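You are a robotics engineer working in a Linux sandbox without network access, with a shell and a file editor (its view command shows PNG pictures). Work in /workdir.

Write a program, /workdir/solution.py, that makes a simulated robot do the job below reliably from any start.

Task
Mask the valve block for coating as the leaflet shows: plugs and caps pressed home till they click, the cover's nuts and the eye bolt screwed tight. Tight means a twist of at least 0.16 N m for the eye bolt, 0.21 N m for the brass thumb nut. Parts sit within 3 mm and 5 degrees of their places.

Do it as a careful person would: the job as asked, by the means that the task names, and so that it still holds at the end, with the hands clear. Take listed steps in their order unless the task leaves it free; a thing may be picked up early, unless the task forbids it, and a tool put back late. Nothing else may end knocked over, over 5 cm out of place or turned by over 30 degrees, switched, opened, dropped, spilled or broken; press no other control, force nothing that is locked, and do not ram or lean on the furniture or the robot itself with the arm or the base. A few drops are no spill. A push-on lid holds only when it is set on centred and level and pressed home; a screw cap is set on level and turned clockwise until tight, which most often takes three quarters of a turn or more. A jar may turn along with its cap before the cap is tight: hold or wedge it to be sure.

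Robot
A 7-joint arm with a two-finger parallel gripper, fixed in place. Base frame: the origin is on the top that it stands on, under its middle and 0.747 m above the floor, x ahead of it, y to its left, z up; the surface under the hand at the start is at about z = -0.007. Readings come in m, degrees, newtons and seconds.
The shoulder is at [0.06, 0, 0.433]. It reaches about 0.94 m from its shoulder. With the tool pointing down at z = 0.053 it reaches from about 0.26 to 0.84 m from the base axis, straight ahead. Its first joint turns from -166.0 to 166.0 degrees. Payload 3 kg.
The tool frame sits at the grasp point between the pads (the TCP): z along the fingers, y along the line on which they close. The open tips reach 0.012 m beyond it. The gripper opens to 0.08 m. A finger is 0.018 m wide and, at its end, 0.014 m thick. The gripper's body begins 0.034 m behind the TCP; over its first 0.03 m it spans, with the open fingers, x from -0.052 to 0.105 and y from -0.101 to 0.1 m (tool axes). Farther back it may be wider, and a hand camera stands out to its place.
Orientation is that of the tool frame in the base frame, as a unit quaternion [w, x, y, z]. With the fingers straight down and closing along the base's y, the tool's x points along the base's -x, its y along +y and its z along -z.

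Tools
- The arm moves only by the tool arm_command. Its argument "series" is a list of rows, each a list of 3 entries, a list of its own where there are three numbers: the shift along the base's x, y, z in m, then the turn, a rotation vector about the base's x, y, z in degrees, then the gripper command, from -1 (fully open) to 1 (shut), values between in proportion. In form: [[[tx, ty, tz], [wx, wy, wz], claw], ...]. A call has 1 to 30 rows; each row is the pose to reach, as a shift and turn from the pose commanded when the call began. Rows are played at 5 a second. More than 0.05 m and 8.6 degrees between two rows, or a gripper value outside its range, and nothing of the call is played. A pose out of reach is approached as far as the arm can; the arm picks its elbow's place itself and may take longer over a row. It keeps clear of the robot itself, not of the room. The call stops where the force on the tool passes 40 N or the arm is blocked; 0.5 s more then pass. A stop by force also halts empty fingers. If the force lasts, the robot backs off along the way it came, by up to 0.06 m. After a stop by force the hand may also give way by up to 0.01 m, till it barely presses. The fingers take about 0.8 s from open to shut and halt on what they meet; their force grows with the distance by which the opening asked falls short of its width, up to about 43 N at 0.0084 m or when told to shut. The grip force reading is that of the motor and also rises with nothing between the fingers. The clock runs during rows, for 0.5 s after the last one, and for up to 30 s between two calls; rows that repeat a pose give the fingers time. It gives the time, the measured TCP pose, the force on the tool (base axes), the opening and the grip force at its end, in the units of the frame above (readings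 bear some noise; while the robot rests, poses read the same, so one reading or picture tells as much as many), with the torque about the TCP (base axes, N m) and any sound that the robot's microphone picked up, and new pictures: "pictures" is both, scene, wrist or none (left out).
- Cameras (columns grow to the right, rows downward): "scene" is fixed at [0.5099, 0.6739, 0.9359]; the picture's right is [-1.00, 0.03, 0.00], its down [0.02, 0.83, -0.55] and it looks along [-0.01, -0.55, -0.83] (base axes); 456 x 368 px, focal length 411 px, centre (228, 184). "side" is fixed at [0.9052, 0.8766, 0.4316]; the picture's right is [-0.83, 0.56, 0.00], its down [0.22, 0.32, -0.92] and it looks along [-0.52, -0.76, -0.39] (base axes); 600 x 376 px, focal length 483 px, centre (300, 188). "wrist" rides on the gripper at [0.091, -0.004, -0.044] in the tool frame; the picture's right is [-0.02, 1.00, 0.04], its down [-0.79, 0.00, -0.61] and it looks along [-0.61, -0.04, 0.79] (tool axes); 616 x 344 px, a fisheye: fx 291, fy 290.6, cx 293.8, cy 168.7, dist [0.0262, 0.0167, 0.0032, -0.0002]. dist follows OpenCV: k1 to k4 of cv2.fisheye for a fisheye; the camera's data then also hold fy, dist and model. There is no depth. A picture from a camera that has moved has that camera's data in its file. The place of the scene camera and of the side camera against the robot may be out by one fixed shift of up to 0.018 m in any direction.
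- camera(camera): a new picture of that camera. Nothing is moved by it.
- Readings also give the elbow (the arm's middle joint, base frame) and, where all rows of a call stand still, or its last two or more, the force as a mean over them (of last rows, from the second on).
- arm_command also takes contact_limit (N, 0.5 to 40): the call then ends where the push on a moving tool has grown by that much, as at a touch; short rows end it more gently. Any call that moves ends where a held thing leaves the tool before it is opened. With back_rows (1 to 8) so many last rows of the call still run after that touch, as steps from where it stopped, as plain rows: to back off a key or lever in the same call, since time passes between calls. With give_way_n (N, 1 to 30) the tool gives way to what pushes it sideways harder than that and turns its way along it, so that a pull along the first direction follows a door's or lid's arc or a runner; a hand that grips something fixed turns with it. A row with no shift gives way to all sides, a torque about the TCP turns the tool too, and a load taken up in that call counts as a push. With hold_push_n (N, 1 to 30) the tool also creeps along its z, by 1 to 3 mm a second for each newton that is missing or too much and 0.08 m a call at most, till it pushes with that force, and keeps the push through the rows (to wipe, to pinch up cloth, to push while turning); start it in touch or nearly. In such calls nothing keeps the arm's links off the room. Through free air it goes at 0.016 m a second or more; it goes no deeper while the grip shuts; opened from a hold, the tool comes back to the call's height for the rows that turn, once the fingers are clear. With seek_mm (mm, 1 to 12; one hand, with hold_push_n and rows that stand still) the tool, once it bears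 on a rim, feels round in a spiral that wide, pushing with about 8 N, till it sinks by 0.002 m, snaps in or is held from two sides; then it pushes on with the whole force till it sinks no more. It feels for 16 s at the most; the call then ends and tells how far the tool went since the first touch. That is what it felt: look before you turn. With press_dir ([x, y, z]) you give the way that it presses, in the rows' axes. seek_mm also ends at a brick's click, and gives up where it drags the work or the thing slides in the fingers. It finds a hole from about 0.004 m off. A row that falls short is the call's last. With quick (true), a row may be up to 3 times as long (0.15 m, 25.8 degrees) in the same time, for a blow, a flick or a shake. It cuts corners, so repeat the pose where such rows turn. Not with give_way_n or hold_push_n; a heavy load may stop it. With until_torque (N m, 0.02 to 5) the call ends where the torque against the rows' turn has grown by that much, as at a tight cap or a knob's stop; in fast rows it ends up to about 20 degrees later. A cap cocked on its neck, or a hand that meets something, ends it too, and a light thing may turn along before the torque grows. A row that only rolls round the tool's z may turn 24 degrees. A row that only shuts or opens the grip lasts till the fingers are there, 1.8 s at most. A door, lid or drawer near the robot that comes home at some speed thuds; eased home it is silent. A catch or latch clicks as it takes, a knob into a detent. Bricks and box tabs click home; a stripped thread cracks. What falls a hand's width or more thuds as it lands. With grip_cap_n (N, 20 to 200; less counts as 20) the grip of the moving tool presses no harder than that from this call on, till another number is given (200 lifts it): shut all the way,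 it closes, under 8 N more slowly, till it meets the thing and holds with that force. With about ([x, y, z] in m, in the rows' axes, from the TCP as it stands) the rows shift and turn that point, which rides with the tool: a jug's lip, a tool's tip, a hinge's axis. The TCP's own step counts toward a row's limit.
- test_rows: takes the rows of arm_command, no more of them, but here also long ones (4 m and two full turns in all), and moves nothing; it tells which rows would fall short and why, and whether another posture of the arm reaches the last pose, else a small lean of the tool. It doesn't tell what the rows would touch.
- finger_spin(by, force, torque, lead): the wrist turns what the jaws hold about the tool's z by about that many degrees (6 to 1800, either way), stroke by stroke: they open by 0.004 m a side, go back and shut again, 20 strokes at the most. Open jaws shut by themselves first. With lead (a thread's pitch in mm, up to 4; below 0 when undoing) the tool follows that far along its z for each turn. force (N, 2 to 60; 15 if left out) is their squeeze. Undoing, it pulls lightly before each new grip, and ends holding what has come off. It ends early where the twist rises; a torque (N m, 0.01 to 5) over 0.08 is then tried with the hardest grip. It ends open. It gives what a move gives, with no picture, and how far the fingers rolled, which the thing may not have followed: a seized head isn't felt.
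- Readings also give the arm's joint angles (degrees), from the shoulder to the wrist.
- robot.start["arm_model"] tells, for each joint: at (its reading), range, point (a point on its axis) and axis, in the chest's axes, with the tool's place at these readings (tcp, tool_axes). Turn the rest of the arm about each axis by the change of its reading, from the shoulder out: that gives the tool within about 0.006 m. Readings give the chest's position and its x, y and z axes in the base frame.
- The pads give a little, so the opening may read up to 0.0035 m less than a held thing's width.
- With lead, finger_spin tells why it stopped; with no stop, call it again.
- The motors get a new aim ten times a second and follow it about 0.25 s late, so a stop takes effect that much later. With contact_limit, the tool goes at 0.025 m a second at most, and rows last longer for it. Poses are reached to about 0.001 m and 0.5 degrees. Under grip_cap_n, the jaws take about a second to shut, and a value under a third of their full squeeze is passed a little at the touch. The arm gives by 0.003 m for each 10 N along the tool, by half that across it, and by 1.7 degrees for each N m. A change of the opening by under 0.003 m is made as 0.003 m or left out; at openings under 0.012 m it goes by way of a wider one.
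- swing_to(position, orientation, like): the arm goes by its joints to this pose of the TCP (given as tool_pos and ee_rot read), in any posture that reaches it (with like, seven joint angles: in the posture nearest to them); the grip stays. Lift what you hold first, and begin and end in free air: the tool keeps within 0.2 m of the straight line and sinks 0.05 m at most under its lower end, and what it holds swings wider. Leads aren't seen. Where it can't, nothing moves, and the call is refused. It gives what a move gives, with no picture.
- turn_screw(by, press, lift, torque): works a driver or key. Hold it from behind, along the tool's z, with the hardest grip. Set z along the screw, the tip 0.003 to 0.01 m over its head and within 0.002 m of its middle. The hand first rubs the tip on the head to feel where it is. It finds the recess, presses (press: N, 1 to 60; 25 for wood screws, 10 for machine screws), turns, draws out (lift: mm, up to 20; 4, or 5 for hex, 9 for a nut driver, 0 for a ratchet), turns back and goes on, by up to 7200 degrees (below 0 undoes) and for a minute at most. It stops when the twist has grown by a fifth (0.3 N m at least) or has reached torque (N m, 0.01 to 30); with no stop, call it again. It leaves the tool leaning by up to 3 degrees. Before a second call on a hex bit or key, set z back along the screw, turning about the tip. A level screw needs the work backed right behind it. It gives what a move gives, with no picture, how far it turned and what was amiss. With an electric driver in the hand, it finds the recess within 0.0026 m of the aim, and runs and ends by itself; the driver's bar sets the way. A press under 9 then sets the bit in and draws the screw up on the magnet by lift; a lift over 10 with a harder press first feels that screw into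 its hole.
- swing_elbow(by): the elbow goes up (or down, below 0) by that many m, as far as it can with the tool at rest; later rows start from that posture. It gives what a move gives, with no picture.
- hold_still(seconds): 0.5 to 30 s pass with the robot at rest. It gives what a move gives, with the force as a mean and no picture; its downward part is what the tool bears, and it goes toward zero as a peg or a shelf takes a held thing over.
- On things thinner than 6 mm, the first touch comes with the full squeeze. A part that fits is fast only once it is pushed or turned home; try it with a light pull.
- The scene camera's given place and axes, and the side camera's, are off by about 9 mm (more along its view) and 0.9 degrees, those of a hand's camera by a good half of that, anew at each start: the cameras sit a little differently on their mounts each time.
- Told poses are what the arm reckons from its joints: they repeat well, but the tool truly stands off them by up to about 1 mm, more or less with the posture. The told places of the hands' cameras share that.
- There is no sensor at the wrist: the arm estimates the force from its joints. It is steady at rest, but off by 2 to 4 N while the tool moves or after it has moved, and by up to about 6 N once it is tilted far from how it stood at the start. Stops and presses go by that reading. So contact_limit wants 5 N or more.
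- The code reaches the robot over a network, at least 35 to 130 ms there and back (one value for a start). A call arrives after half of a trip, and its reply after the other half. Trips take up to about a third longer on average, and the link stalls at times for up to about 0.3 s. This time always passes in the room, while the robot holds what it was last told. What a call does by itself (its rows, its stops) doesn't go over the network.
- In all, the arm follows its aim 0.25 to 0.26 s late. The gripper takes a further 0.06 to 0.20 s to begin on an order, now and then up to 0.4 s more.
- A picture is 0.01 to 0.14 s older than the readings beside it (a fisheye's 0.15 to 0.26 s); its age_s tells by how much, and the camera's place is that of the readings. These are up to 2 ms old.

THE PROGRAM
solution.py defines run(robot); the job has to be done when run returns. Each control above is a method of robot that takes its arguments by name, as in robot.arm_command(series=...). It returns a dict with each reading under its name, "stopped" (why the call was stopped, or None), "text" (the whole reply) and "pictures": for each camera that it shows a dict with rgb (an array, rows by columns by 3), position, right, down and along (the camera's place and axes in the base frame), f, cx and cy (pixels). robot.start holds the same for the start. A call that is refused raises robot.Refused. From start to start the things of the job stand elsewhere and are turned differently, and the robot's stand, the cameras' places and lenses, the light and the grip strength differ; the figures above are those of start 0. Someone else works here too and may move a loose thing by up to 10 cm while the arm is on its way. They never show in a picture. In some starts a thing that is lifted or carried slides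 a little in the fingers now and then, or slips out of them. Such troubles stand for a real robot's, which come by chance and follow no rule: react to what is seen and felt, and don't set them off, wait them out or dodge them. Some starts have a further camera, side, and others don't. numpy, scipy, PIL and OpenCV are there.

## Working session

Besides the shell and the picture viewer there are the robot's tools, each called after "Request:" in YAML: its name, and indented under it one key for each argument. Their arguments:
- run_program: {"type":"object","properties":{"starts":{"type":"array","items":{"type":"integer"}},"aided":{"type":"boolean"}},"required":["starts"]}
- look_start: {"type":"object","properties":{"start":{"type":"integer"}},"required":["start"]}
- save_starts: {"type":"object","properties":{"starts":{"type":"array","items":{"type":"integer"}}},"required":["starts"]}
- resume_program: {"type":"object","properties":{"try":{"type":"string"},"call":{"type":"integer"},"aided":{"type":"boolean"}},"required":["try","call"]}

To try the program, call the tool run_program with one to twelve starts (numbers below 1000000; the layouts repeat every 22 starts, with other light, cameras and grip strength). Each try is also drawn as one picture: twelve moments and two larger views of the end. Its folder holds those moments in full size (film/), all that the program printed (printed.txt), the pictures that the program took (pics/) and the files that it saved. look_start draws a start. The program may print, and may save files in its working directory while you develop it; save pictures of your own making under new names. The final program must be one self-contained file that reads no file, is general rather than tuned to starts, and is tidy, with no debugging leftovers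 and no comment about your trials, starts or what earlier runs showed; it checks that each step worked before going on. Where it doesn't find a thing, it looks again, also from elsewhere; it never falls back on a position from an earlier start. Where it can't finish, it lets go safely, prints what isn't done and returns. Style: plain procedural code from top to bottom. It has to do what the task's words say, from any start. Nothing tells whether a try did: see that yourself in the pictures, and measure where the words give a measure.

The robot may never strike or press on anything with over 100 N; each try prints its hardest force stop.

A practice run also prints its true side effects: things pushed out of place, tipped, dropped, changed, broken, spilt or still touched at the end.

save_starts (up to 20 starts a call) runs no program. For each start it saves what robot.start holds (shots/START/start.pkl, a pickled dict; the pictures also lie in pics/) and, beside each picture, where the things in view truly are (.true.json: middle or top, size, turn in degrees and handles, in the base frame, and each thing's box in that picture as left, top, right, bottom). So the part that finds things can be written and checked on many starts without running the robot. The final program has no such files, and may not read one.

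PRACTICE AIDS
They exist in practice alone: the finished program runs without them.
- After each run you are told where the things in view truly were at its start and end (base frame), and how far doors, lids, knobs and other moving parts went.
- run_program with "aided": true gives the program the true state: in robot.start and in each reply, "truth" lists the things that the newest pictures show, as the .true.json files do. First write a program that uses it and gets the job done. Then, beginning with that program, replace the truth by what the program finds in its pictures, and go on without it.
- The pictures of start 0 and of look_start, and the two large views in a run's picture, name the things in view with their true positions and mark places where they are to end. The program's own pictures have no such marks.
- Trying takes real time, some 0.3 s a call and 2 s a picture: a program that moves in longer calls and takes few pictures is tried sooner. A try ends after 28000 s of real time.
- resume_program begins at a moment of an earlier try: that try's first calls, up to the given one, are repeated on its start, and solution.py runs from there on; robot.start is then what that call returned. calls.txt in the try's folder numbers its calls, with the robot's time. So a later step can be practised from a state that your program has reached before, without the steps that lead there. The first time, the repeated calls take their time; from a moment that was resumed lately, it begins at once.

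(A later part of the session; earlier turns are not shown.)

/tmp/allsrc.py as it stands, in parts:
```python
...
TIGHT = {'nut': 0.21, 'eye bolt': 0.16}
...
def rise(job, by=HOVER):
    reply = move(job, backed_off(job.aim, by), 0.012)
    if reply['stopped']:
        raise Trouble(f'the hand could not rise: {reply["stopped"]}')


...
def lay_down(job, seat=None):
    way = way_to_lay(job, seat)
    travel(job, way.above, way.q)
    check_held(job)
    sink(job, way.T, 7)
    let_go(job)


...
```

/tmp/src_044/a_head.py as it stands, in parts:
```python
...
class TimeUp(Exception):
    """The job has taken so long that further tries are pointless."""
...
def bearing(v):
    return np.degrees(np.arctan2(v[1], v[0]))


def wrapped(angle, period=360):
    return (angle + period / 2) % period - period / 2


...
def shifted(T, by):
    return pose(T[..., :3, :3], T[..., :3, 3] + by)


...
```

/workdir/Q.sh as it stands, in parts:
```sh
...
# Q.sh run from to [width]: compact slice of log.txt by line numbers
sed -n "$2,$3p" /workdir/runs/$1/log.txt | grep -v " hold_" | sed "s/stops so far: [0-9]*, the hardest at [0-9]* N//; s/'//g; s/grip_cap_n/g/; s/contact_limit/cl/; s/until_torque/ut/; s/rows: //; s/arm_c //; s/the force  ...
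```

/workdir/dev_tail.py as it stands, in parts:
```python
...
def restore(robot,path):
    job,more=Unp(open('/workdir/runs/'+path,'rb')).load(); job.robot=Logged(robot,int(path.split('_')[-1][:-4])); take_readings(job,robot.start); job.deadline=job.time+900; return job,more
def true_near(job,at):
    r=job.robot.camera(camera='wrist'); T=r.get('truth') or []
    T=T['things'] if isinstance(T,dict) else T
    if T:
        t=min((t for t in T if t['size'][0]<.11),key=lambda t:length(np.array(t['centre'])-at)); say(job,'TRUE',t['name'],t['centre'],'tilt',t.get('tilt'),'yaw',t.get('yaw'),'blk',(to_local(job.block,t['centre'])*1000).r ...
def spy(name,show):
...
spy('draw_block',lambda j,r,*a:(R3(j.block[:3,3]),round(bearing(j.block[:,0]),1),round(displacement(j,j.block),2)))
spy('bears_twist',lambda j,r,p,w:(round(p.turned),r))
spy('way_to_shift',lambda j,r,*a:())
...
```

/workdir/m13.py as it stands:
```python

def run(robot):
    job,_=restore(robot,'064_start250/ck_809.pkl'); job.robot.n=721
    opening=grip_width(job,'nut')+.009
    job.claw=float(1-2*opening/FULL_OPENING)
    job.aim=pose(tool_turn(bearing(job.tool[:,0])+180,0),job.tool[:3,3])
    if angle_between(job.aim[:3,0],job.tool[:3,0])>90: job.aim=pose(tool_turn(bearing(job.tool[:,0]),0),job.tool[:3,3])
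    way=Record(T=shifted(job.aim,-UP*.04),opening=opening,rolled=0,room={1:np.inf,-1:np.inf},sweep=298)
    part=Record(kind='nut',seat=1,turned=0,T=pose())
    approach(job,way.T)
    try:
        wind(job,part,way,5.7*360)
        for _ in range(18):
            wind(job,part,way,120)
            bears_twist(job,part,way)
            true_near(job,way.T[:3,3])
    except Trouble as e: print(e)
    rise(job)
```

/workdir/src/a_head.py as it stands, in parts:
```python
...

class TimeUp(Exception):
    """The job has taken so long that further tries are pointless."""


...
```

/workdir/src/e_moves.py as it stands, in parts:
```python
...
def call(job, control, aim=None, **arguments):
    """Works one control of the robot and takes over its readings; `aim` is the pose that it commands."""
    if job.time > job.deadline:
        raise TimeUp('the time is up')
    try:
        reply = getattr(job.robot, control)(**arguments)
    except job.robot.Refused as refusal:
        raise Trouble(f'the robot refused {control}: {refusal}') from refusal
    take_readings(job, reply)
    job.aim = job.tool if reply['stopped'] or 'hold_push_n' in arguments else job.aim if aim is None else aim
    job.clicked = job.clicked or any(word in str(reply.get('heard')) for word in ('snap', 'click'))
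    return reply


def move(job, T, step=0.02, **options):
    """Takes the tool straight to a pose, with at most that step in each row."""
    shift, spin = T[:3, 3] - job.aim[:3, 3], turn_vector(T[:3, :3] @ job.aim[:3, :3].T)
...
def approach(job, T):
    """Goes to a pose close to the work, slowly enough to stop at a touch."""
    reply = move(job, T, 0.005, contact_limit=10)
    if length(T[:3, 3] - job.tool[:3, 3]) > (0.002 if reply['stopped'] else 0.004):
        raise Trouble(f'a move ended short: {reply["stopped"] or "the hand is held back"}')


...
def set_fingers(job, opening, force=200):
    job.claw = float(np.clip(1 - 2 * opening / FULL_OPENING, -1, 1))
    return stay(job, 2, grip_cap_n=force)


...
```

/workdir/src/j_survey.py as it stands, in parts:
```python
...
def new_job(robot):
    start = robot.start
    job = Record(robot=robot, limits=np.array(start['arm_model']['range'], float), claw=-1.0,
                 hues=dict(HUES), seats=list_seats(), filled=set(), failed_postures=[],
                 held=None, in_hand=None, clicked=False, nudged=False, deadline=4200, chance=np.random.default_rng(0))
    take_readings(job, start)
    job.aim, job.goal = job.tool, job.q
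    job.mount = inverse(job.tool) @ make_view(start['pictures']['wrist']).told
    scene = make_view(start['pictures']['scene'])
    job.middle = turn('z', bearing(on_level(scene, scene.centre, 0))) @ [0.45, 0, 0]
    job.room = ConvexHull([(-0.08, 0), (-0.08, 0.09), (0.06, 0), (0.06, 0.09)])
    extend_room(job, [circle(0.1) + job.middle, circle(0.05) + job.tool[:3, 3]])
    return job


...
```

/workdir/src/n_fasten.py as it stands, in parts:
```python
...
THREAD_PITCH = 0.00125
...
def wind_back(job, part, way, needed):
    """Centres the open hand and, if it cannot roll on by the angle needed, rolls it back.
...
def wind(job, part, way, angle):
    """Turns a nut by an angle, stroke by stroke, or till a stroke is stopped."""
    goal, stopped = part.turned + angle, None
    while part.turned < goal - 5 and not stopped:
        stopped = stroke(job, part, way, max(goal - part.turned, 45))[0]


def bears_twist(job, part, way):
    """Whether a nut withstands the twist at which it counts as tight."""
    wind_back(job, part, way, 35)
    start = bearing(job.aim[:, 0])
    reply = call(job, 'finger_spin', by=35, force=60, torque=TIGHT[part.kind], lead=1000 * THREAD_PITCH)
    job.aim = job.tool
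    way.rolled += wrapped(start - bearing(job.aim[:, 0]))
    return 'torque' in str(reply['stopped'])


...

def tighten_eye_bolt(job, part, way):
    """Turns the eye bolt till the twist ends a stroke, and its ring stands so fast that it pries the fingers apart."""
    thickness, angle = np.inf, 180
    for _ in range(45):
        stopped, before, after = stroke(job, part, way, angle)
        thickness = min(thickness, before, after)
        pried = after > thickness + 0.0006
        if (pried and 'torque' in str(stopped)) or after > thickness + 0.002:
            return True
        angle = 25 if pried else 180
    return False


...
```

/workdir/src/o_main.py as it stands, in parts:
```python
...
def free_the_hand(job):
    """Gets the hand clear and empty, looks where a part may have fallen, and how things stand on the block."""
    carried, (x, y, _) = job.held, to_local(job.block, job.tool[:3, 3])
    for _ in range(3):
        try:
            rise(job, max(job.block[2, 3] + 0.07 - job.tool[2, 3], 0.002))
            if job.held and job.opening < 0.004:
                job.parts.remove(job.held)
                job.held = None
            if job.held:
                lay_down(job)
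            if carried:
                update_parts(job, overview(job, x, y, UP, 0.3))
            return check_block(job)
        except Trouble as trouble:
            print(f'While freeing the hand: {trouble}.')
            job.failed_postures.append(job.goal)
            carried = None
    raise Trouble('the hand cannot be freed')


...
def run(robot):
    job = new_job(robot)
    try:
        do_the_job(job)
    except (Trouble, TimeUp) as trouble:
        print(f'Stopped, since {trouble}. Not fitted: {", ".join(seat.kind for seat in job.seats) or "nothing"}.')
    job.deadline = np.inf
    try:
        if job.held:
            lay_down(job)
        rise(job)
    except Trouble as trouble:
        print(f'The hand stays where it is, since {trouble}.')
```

```bash
cd /workdir && python3 - <<'EOF'
def sub(p,old,new):
    s=open(p).read(); assert s.count(old)==1,old; open(p,'w').write(s.replace(old,new))
s=open('src/n_fasten.py').read()
a,b=s.index('def bears_twist'),s.index('def tighten_eye_bolt')
s=s[:a]+'''def try_twist(job, part, way):
    """Tries a nut with the twist at which it counts as tight; gives the reason if the fingers were stopped."""
    wind_back(job, part, way, 35)
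    start = bearing(job.aim[:, 0])
    reply = call(job, 'finger_spin', by=35, force=60, torque=TIGHT[part.kind], lead=1000 * THREAD_PITCH)
    job.aim = job.tool
    way.rolled += wrapped(start - bearing(job.aim[:, 0]))
    set_fingers(job, way.opening)
    return str(reply['stopped'])


def tighten_nut(job, part, way):
    """Runs a nut down till it has twice borne the twist. The brisk stroke in between, in which the fingers
    slip over it, draws it tighter. A nut that stands fast may stop a try by force, which counts half."""
    wind(job, part, way, 5.7 * 360 - part.turned)
    proofs = 0
    for _ in range(12):
        wind(job, part, way, 120)
        stopped = try_twist(job, part, way)
        proofs += ('torque' in stopped) + ('force' in stopped) / 2
        if proofs > 1:
            return True
    return False


'''+s[b:]
open('src/n_fasten.py','w').write(s)
sub('src/a_head.py','''class TimeUp(Exception):
    """The job has taken so long that further tries are pointless."""''','''class GiveUp(Exception):
    """Further tries would be pointless or unsafe."""''')
sub('src/e_moves.py',"raise TimeUp(","raise GiveUp(")
sub('src/e_moves.py','''for word in ('snap', 'click'))
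    return reply''','''for word in ('snap', 'click'))
    if 'passed its limit' in str(reply['stopped']):
        job.force_stops += 1
        if job.force_stops == 25:
            raise GiveUp('too many moves have been stopped by force')
    return reply''')
sub('src/j_survey.py',"failed_postures=[],","failed_postures=[], force_stops=0,")
sub('src/o_main.py',"except (Trouble, TimeUp) as","except (Trouble, GiveUp) as")
sub('src/o_main.py','''            lay_down(job)
        rise(job)
    except Trouble as trouble:''','''            lay_down(job)
        elif job.squeeze > 1.5:
            set_fingers(job, job.opening + 0.009)
        rise(job)
    except (Trouble, GiveUp) as trouble:''')
sub('dev_tail.py',"spy('bears_twist'","spy('try_twist'")
sub('dev_tail.py',"job.deadline=job.time+900;","job.deadline=job.time+900; job.force_stops=0;")
s=open('m13.py').read()
s=s[:s.index("    approach(")]+'''    off=np.r_[np.random.default_rng().uniform(-.001,.001,2),0]; way.T=shifted(way.T,off); print(off)
    approach(job,way.T)
    try: print(tighten_nut(job,part,way))
    except Trouble as e: print(e)
    rise(job); true_near(job,way.T[:3,3])
'''
open('m14.py','w').write(s)
EOF
grep -n TimeUp src/*.py; ./build.sh src/*.py dev_tail.py m14.py
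```

```text
(no output)
```

Request:
resume_program:
  try: "063_start250"
  call: 720
  aided: true

```text
start 250: the program ran to its end; ended at 1251 s after 61 calls; force stops 0; side effects: none; picture: runs/068_start250/film.png
truly, at the start (base frame, m): flange cover middle [0.03, 0.369, -0.002], turned -22.0 degrees; red masking plug middle [0.644, 0.083, 0.004], turned -4.0 degrees; red masking plug middle [0.58, -0.013, 0.004], turned 91.0 degrees; blue masking plug middle [0.735, 0.094, 0.0], turned -77.0 degrees; blue masking plug middle [0.795, 0.098, 0.0], turned -79.0 degrees; blue masking plug middle [0.776, 0.195, 0.0], turned 136.0 degrees; green masking plug middle [0.49, 0.082, -0.001], turned -58.0 degrees; green masking plug middle [0.356, 0.374, -0.001], turned -34.0 degrees; yellow stud cap middle [0.267, 0.133, -0.001], turned -128.0 degrees; yellow stud cap middle [0.421, 0.043, -0.001], turned 69.0 degrees; yellow stud cap middle [0.159, 0.201, -0.001], turned 153.0 degrees; yellow stud cap middle [0.263, 0.022, -0.001], turned 165.0 degrees; brass thumb nut middle [0.389, 0.014, 0.0], turned 143.0 degrees; brass thumb nut middle [0.421, 0.156, 0.0], turned -178.0 degrees; eye bolt middle [0.778, 0.039, -0.001], turned -64.0 degrees; plug holder middle [0.646, 0.169, 0.002], turned -15.0 degrees
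truly, at the end (base frame, m): flange cover middle [0.297, 0.288, 0.039], turned -15.0 degrees; red masking plug middle [0.491, 0.236, 0.034], turned 87.0 degrees; red masking plug middle [0.43, 0.252, 0.034], turned -52.0 degrees; blue masking plug middle [0.399, 0.261, 0.034], turned 78.0 degrees; blue masking plug middle [0.439, 0.288, 0.034], turned 4.0 degrees; blue masking plug middle [0.451, 0.209, 0.034], turned 87.0 degrees; green masking plug middle [0.42, 0.217, 0.034], turned -3.0 degrees; green masking plug middle [0.46, 0.244, 0.034], turned 64.0 degrees; yellow stud cap middle [0.409, 0.298, 0.041], turned -151.0 degrees; yellow stud cap middle [0.389, 0.223, 0.041], turned -17.0 degrees; yellow stud cap middle [0.481, 0.199, 0.042], turned -33.0 degrees; yellow stud cap middle [0.501, 0.274, 0.041], turned 131.0 degrees; brass thumb nut middle [0.389, 0.014, 0.0], turned 143.0 degrees; brass thumb nut middle [0.289, 0.255, 0.054], turned 38.0 degrees; eye bolt middle [0.778, 0.039, -0.001], turned -64.0 degrees; valve block middle [0.387, 0.264, 0.024], turned -15.0 degrees
[0.0006 0.0004 0.    ]
True
```

Request:
resume_program:
  try: "063_start250"
  call: 720
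  aided: true

```text
start 250: the program ran to its end; ended at 1245 s after 61 calls; force stops 1, the hardest at 40 N; side effects: none; picture: runs/069_start250/film.png
truly, at the start (base frame, m): flange cover middle [0.03, 0.369, -0.002], turned -22.0 degrees; red masking plug middle [0.644, 0.083, 0.004], turned -4.0 degrees; red masking plug middle [0.58, -0.013, 0.004], turned 91.0 degrees; blue masking plug middle [0.735, 0.094, 0.0], turned -77.0 degrees; blue masking plug middle [0.795, 0.098, 0.0], turned -79.0 degrees; blue masking plug middle [0.776, 0.195, 0.0], turned 136.0 degrees; green masking plug middle [0.49, 0.082, -0.001], turned -58.0 degrees; green masking plug middle [0.356, 0.374, -0.001], turned -34.0 degrees; yellow stud cap middle [0.267, 0.133, -0.001], turned -128.0 degrees; yellow stud cap middle [0.421, 0.043, -0.001], turned 69.0 degrees; yellow stud cap middle [0.159, 0.201, -0.001], turned 153.0 degrees; yellow stud cap middle [0.263, 0.022, -0.001], turned 165.0 degrees; brass thumb nut middle [0.389, 0.014, 0.0], turned 143.0 degrees; brass thumb nut middle [0.421, 0.156, 0.0], turned -178.0 degrees; eye bolt middle [0.778, 0.039, -0.001], turned -64.0 degrees; plug holder middle [0.646, 0.169, 0.002], turned -15.0 degrees
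truly, at the end (base frame, m): flange cover middle [0.297, 0.287, 0.039], turned -15.0 degrees; red masking plug middle [0.49, 0.236, 0.034], turned 87.0 degrees; red masking plug middle [0.429, 0.252, 0.034], turned -52.0 degrees; blue masking plug middle [0.399, 0.26, 0.034], turned 78.0 degrees; blue masking plug middle [0.439, 0.288, 0.034], turned 4.0 degrees; blue masking plug middle [0.45, 0.208, 0.034], turned 87.0 degrees; green masking plug middle [0.42, 0.216, 0.034], turned -3.0 degrees; green masking plug middle [0.46, 0.244, 0.034], turned 64.0 degrees; yellow stud cap middle [0.409, 0.298, 0.041], turned -150.0 degrees; yellow stud cap middle [0.389, 0.223, 0.041], turned -17.0 degrees; yellow stud cap middle [0.48, 0.199, 0.042], turned -32.0 degrees; yellow stud cap middle [0.5, 0.274, 0.041], turned 132.0 degrees; brass thumb nut middle [0.389, 0.014, 0.0], turned 143.0 degrees; brass thumb nut middle [0.288, 0.255, 0.054], turned 25.0 degrees; eye bolt middle [0.778, 0.039, -0.001], turned -64.0 degrees; valve block middle [0.386, 0.263, 0.024], turned -15.0 degrees
[ 0.0005 -0.0007  0.    ]
True
```

Request:
resume_program:
  try: "063_start250"
  call: 720
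  aided: true

```text
start 250: the program ran to its end; ended at 1253 s after 62 calls; force stops 0; side effects: none; picture: runs/070_start250/film.png
truly, at the start (base frame, m): flange cover middle [0.03, 0.369, -0.002], turned -22.0 degrees; red masking plug middle [0.644, 0.083, 0.004], turned -4.0 degrees; red masking plug middle [0.58, -0.013, 0.004], turned 91.0 degrees; blue masking plug middle [0.735, 0.094, 0.0], turned -77.0 degrees; blue masking plug middle [0.795, 0.098, 0.0], turned -79.0 degrees; blue masking plug middle [0.776, 0.195, 0.0], turned 136.0 degrees; green masking plug middle [0.49, 0.082, -0.001], turned -58.0 degrees; green masking plug middle [0.356, 0.374, -0.001], turned -34.0 degrees; yellow stud cap middle [0.267, 0.133, -0.001], turned -128.0 degrees; yellow stud cap middle [0.421, 0.043, -0.001], turned 69.0 degrees; yellow stud cap middle [0.159, 0.201, -0.001], turned 153.0 degrees; yellow stud cap middle [0.263, 0.022, -0.001], turned 165.0 degrees; brass thumb nut middle [0.389, 0.014, 0.0], turned 143.0 degrees; brass thumb nut middle [0.421, 0.156, 0.0], turned -178.0 degrees; eye bolt middle [0.778, 0.039, -0.001], turned -64.0 degrees; plug holder middle [0.646, 0.169, 0.002], turned -15.0 degrees
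truly, at the end (base frame, m): flange cover middle [0.297, 0.285, 0.039], turned -14.0 degrees; red masking plug middle [0.491, 0.236, 0.034], turned 87.0 degrees; red masking plug middle [0.429, 0.251, 0.034], turned -52.0 degrees; blue masking plug middle [0.399, 0.259, 0.034], turned 79.0 degrees; blue masking plug middle [0.438, 0.287, 0.034], turned 5.0 degrees; blue masking plug middle [0.451, 0.208, 0.034], turned 87.0 degrees; green masking plug middle [0.42, 0.215, 0.034], turned -3.0 degrees; green masking plug middle [0.46, 0.244, 0.034], turned 65.0 degrees; yellow stud cap middle [0.408, 0.297, 0.041], turned -150.0 degrees; yellow stud cap middle [0.389, 0.221, 0.041], turned -17.0 degrees; yellow stud cap middle [0.481, 0.198, 0.042], turned -32.0 degrees; yellow stud cap middle [0.5, 0.274, 0.041], turned 132.0 degrees; brass thumb nut middle [0.389, 0.014, 0.0], turned 143.0 degrees; brass thumb nut middle [0.288, 0.253, 0.054], turned 9.0 degrees; eye bolt middle [0.778, 0.039, -0.001], turned -64.0 degrees; valve block middle [0.386, 0.262, 0.024], turned -14.0 degrees
[ 0.0003 -0.0005  0.    ]
True
```

```bash
cd /workdir && for d in $(ls -d runs/*_start250 | tail -3); do echo $d; tail -n +42 $d/log.txt | grep "finge\|TRUE\|stopped\|TROUB" | grep -v try_twist | sed "s/'//g; s/, / /g; s/stops so far: \([0-9]*\) the hardest at \([0-9]*\) N/S\1:\2/; s/{by.*}//; s/{until[^}]*}//; s/stopped: the twist at the wrist rose to the torque asked for/TQ/; s/brass thumb nut//; s/the commanded.*//" | cut -c1-170; done
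```

```text
runs/068_start250
766 1206.3 finge  [0.2884 0.2555 0.0626] F [1.2 0.6 -1.7] M 0.04 o 0.0391 0.1 fingers rolled: 35.0 strokes: 1
773 1227.4 finge  [0.2887 0.2562 0.0631] F [-0.4 -1.7 -1.5] M -0.06 o 0.0389 0.0 fingers rolled: 0.0 strokes: 2 TQ
779 1248.8 finge  [0.2886 0.2554 0.0624] F [-1.3 -1.9 -1.0] M -0.07 o 0.0395 0.1 fingers rolled: 1.0 strokes: 2 TQ
   # TRUE  [0.289 0.255 0.054] tilt 0 yaw 38.0 blk [-92.4 -34.3  25.9]
runs/069_start250
766 1207.2 finge  [0.2887 0.2548 0.0626] F [-0.3 -0.2 -2.1] M -0.06 o 0.0391 0.0 fingers rolled: 35.0 strokes: 1
773 1228.0 finge  [0.2883 0.2558 0.0628] F [-0.4 -1.2 -1.7] M 0.0 o 0.0384 0.0 fingers rolled: 0.0 strokes: 2 TQ
779 1242.3 finge  [0.2883 0.2547 0.062] F [-0.6 -0.3 -2.9] M 0.04 o 0.0248 42.0 S1:40 stopped: the force on the tool passed its limit at 40 N (the readings are from after
   # TRUE  [0.288 0.255 0.054] tilt 0 yaw 25.0 blk [-93.4 -34.5  25.9]
runs/070_start250
766 1207.8 finge  [0.2886 0.2535 0.0624] F [0.7 -0.2 -3.0] M 0.05 o 0.0391 0.1 fingers rolled: 35.0 strokes: 1
773 1229.0 finge  [0.2883 0.2565 0.0626] F [-1.8 -0.6 -1.1] M 0.07 o 0.0384 0.0 fingers rolled: 1.0 strokes: 2 TQ
780 1250.8 finge  [0.2872 0.2544 0.0624] F [0.4 1.0 0.4] M 0.09 o 0.0384 0.1 fingers rolled: 2.0 strokes: 2 TQ
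   # TRUE  [0.288 0.253 0.054] tilt 0 yaw 9.0 blk [-92.9 -36.4  25.9]
```

```bash
cd /workdir && cat build.sh && ls src && ./build.sh src/*.py && python3 lint.py; wc -l solution.py; cp solution.py good/final_e.py; diff good/final_d.py good/final_e.py
```

```text
#!/bin/bash
# usage: build.sh files...   -> solution.py
cd /workdir; cat "$@" > solution.py
a_head.py
b_pictures.py
c_arm.py
d_space.py
e_moves.py
f_block.py
g_around.py
h_parts.py
i_fit.py
j_survey.py
k_grasp.py
l_find.py
lz_draw.py
m_handle.py
n_fasten.py
o_main.py
unused top ['run']
undefined top solid
undefined top _
undefined top x
undefined top y
set never read ['atol', 'contact_limit', 'default', 'endpoint', 'f_scale', 'fatol', 'grip_cap_n', 'hold_push_n', 'indexing', 'indices', 'initial_simplex', 'keepdims', 'key', 'lead', 'like', 'loss', 'maxfev', 'method', 'minlength', 'orientation', 'position', 'press_dir', 'rcond', 'return_predecessors', 'reverse', 'seconds', 'seek_mm', 'series', 'torque', 'until_torque', 'xatol']
long []
words [(2240, "print(f'While freeing the hand: {trouble}.')"), (2256, "print(f'Trying again, since {trouble}.')"), (2267, "print(f'Looking over the bench again, since {trouble}.')"), (2285, 'print(f\'Stopped, since {trouble}. Not fitted: {", ".join(seat.kind for seat in job.seats) '), (2294, "print(f'The hand stays where it is, since {trouble}.')")]
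2294 solution.py
30,31c30,31
< class TimeUp(Exception):
<     """The job has taken so long that further tries are pointless."""
---
> class GiveUp(Exception):
>     """Further tries would be pointless or unsafe."""
512c512
<         raise TimeUp('the time is up')
---
>         raise GiveUp('the time is up')
519a520,523
>     if 'passed its limit' in str(reply['stopped']):
>         job.force_stops += 1
>         if job.force_stops == 25:
>             raise GiveUp('too many moves have been stopped by force')
1242c1246
<                  hues=dict(HUES), seats=list_seats(), filled=set(), failed_postures=[],
---
>                  hues=dict(HUES), seats=list_seats(), filled=set(), failed_postures=[], force_stops=0,
2135,2136c2139,2140
< def bears_twist(job, part, way):
<     """Whether a nut withstands the twist at which it counts as tight."""
---
> def try_twist(job, part, way):
>     """Tries a nut with the twist at which it counts as tight; gives the reason if the fingers were stopped."""
2142c2146,2147
<     return 'torque' in str(reply['stopped'])
---
>     set_fingers(job, way.opening)
>     return str(reply['stopped'])
2146,2147c2151,2152
<     """Runs a nut down till it has twice borne the twist. Brisk strokes, in which the fingers slip
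<     over it, draw it tighter than that."""
---
>     """Runs a nut down till it has twice borne the twist. The brisk stroke in between, in which the fingers
>     slip over it, draws it tighter. A nut that stands fast may stop a try by force, which counts half."""
2150c2155
<     for _ in range(14):
---
>     for _ in range(12):
2152c2157,2159
<         if proofs == 2:
---
>         stopped = try_twist(job, part, way)
>         proofs += ('torque' in stopped) + ('force' in stopped) / 2
>         if proofs > 1:
2154d2160
<         proofs += bears_twist(job, part, way)
2278c2284
<     except (Trouble, TimeUp) as trouble:
---
>     except (Trouble, GiveUp) as trouble:
2283a2290,2291
>         elif job.squeeze > 1.5:
>             set_fingers(job, job.opening + 0.009)
2285c2293
<     except Trouble as trouble:
---
>     except (Trouble, GiveUp) as trouble:
```

```bash
cd /workdir && sed -n 2040,2294p solution.py
```

```text
    R = tool_turn(heading, pitch)
    tips = np.c_[0.009 * np.sign(pitch), 0 * pitch, 0 * pitch + TIP]
    way = first(from_overhead(job, part, pose(R, top - np.einsum('nij,nj->ni', R, tips)), 0, np.abs(pitch) / 5))
    if way is None:
        raise Trouble(f'the hand cannot get over the {part.kind}')
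    travel(job, way.above, way.q)
    set_fingers(job, 0)
    if job.opening > 0.004:
        job.held, part.seat = part, None
        raise Trouble(f'the {part.kind} has come away on a finger')
    check_standing(job, look(job), part)
    for force in (20, 28, 35):
        if job.clicked:
            break
        approach(job, shifted(way.T, UP * 0.005))
        sink(job, shifted(way.T, -UP * 0.01), force, 0.001)
        rise(job)
    if not job.clicked:
        raise Trouble(f'the {part.kind} does not click home')


def roll(job, way, angle, sinking, **options):
    """Rolls the upright tool clockwise by an angle; gives the reason if it was stopped."""
    start, count = bearing(job.aim[:, 0]), int(abs(angle) / 23) + 1
    rows = [[[0, 0, float(-share * sinking)], [0, 0, float(-share * angle)], job.claw]
            for share in np.arange(1, count + 1) / count]
    aim = pose(turn('z', -angle) @ job.aim[:3, :3], job.aim[:3, 3] - UP * sinking)
    stopped = call(job, 'arm_command', aim, series=rows, **options)['stopped']
    way.rolled += angle / 2 + wrapped(start - bearing(job.aim[:, 0]) - angle / 2)
    return stopped


def room_to_roll(job, part, way, sense):
    """How far the things around let the open hand roll from a grip, clockwise (1) or back (-1)."""
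    solids = obstacles(job, part)
    for angle in range(5, 365, 5):
        if hand_clearance(job, way.T @ pose(turn('z', sense * angle)), way.opening, solids) < 0.0025:
            return angle - 5
    return np.inf


def free_roll(job, way, q, sense):
    """How much farther the hand can roll in a posture, clockwise (1) or back (-1)."""
    return max(min(way.room[sense] - sense * way.rolled, abs(job.limits[6, max(sense, 0)] - q[6]) - 15), 0)


def way_to_screw(job, part):
    """The upright grip on a nut or the eye bolt that allows the longest strokes."""
    is_nut, home = part.kind == 'nut', home_pose(job, part)
    spins = range(0, 360, 20) if is_nut else (90, 270)
    grips = [shifted(home @ grasp(job, part.kind, 0, spin), UP * (0.002 if is_nut else 0.008)) for spin in spins]
    ways = list(islice(from_overhead(job, part, grips, grip_width(job, part.kind) + 0.009), 6))
    for way in ways:
        way.rolled, way.room = 0, {sense: room_to_roll(job, part, way, sense) for sense in (1, -1)}
        way.sweep = sum(free_roll(job, way, way.q, sense) for sense in (1, -1))
    way = max(ways, key=lambda other: min(other.sweep, 230) - other.cost, default=None)
    if way is None or way.sweep < (40 if is_nut else 125):
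        raise Trouble(f'the hand has no room to turn the {part.kind}')
    return way


def wind_back(job, part, way, needed):
    """Centres the open hand and, if it cannot roll on by the angle needed, rolls it back.
    For the eye bolt it goes back by half a turn, so that the fingers meet the ring's faces again."""
    centred = way.T @ pose(turn('z', way.rolled))
    if not np.allclose(job.aim[:2], centred[:2], atol=1e-5):
        move(job, centred, 0.004)
    if free_roll(job, way, job.q, 1) < needed:
        back = min(free_roll(job, way, job.q, -1), 300 if part.kind == 'nut' else 180)
        if roll(job, way, -back, (job.aim - way.T)[2, 3]):
            raise Trouble(f'the hand met something beside the {part.kind}')


def stroke(job, part, way, angle):
    """Turns a part clockwise in one grip, by up to an angle, or till the twist is well over that of a
    tight one. Gives the reason if it was stopped, and the opening before and after."""
    is_nut = part.kind == 'nut'
    wind_back(job, part, way, way.sweep / 2 if is_nut else max(way.sweep / 2 - 90, 10))
    start, ahead = way.rolled, min(free_roll(job, way, job.q, 1), angle)
    before = set_fingers(job, 0, 200 if is_nut else 20)['opening']
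    if before < 0.004:
        part.seat = None
    if part.seat is None or ahead < 5:
        raise Trouble(f'the fingers get no hold to turn the {part.kind}')
    stopped = roll(job, way, ahead, THREAD_PITCH * ahead / 360, until_torque=(3 if is_nut else 2) * TIGHT[part.kind])
    after = job.opening
    set_fingers(job, way.opening)
    part.turned += way.rolled - start
    part.T = part.T @ pose(turn('z', start - way.rolled))
    return stopped, before, after


def wind(job, part, way, angle):
    """Turns a nut by an angle, stroke by stroke, or till a stroke is stopped."""
    goal, stopped = part.turned + angle, None
    while part.turned < goal - 5 and not stopped:
        stopped = stroke(job, part, way, max(goal - part.turned, 45))[0]


def try_twist(job, part, way):
    """Tries a nut with the twist at which it counts as tight; gives the reason if the fingers were stopped."""
    wind_back(job, part, way, 35)
    start = bearing(job.aim[:, 0])
    reply = call(job, 'finger_spin', by=35, force=60, torque=TIGHT[part.kind], lead=1000 * THREAD_PITCH)
    job.aim = job.tool
    way.rolled += wrapped(start - bearing(job.aim[:, 0]))
    set_fingers(job, way.opening)
    return str(reply['stopped'])


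def tighten_nut(job, part, way):
    """Runs a nut down till it has twice borne the twist. The brisk stroke in between, in which the fingers
    slip over it, draws it tighter. A nut that stands fast may stop a try by force, which counts half."""
    wind(job, part, way, 5.7 * 360 - part.turned)
    proofs = 0
    for _ in range(12):
        wind(job, part, way, 120)
        stopped = try_twist(job, part, way)
        proofs += ('torque' in stopped) + ('force' in stopped) / 2
        if proofs > 1:
            return True
    return False


def tighten_eye_bolt(job, part, way):
    """Turns the eye bolt till the twist ends a stroke, and its ring stands so fast that it pries the fingers apart."""
    thickness, angle = np.inf, 180
    for _ in range(45):
        stopped, before, after = stroke(job, part, way, angle)
        thickness = min(thickness, before, after)
        pried = after > thickness + 0.0006
        if (pried and 'torque' in str(stopped)) or after > thickness + 0.002:
            return True
        angle = 25 if pried else 180
    return False


def screw_home(job, part):
    way = way_to_screw(job, part)
    travel(job, way.above, way.q)
    set_fingers(job, way.opening)
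    if part.kind == 'nut' and not part.turned:
        check_standing(job, look(job), part)
    approach(job, way.T)
    tight = tighten_nut(job, part, way) if part.kind == 'nut' else tighten_eye_bolt(job, part, way)
    rise(job)
    if not tight:
        raise Trouble(f'the {part.kind} does not come tight')
    if part.turned < 4 * 360:
        raise Trouble(f'the {part.kind} binds before it is down')


# ---------------------------------------------------------------- the job

def difficulty(job, part, seat):
    return min([cost for _, cost in fitting_grasps(job, part, part.T, seat)], default=np.inf)


def bring_to_seat(job, part):
    """Sets a part into the open seat that is hardest to get at, if need be by way of the easiest."""
    seats = [seat for seat in job.seats if seat.kind == part.kind]
    costs = [difficulty(job, part, seat) for seat in seats]
    if min(costs) == np.inf:
        raise Trouble(f'the hand cannot get at the place of the {part.kind}')
    stages = [seats[np.argmax(costs)]]
    if max(costs) == np.inf:
        stages = [seats[np.argmin(costs)]] + (stages if tilt_of(part.T) > 20 else [])
    if part.kind == 'eye bolt' and tilt_of(part.T) > 20 and difficulty(job, part, PARKING) < np.inf:
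        stages.insert(0, PARKING)
    for seat in stages:
        take_for(job, part, seat)
        set_in(job, seat)
    part.failures = part.turned = 0


def fasten(job, part):
    if part.kind in TIGHT:
        screw_home(job, part)
    elif part.kind != 'cover':
        press_home(job, part)
    part.T, job.clicked = home_pose(job, part), False
    job.filled.add(part.seat.hole)
    job.seats.remove(part.seat)


def free_the_hand(job):
    """Gets the hand clear and empty, looks where a part may have fallen, and how things stand on the block."""
    carried, (x, y, _) = job.held, to_local(job.block, job.tool[:3, 3])
    for _ in range(3):
        try:
            rise(job, max(job.block[2, 3] + 0.07 - job.tool[2, 3], 0.002))
            if job.held and job.opening < 0.004:
                job.parts.remove(job.held)
                job.held = None
            if job.held:
                lay_down(job)
            if carried:
                update_parts(job, overview(job, x, y, UP, 0.3))
            return check_block(job)
        except Trouble as trouble:
            print(f'While freeing the hand: {trouble}.')
            job.failed_postures.append(job.goal)
            carried = None
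    raise Trouble('the hand cannot be freed')


def fit_next(job):
    """Fits one more part, of the kind that is next in the order."""
    kind = job.seats[0].kind
    for _ in range(14):
        part = find_part(job, kind)
        try:
            if not part.seat or (part.failures > 1 and not part.turned):
                bring_to_seat(job, part)
            return fasten(job, part)
        except Trouble as trouble:
            print(f'Trying again, since {trouble}.')
            part.failures += 1
            job.failed_postures.append(job.goal)
            free_the_hand(job)
    raise Trouble(f'no try with a {kind} has worked')


def do_the_job(job):
    try:
        survey(job)
    except Trouble as trouble:
        print(f'Looking over the bench again, since {trouble}.')
        job.failed_postures.append(job.goal)
        survey(job)
    for _ in range(2):
        if room_to_work(job, job.block) < 0.013:
            draw_block(job, lambda block: room_to_work(job, block))
    fit_next(job)
    while job.seats:
        free_the_hand(job)
        fit_next(job)
    put_block_back(job)


def run(robot):
    job = new_job(robot)
    try:
        do_the_job(job)
    except (Trouble, GiveUp) as trouble:
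        print(f'Stopped, since {trouble}. Not fitted: {", ".join(seat.kind for seat in job.seats) or "nothing"}.')
    job.deadline = np.inf
    try:
        if job.held:
            lay_down(job)
        elif job.squeeze > 1.5:
            set_fingers(job, job.opening + 0.009)
        rise(job)
    except (Trouble, GiveUp) as trouble:
        print(f'The hand stays where it is, since {trouble}.')
```

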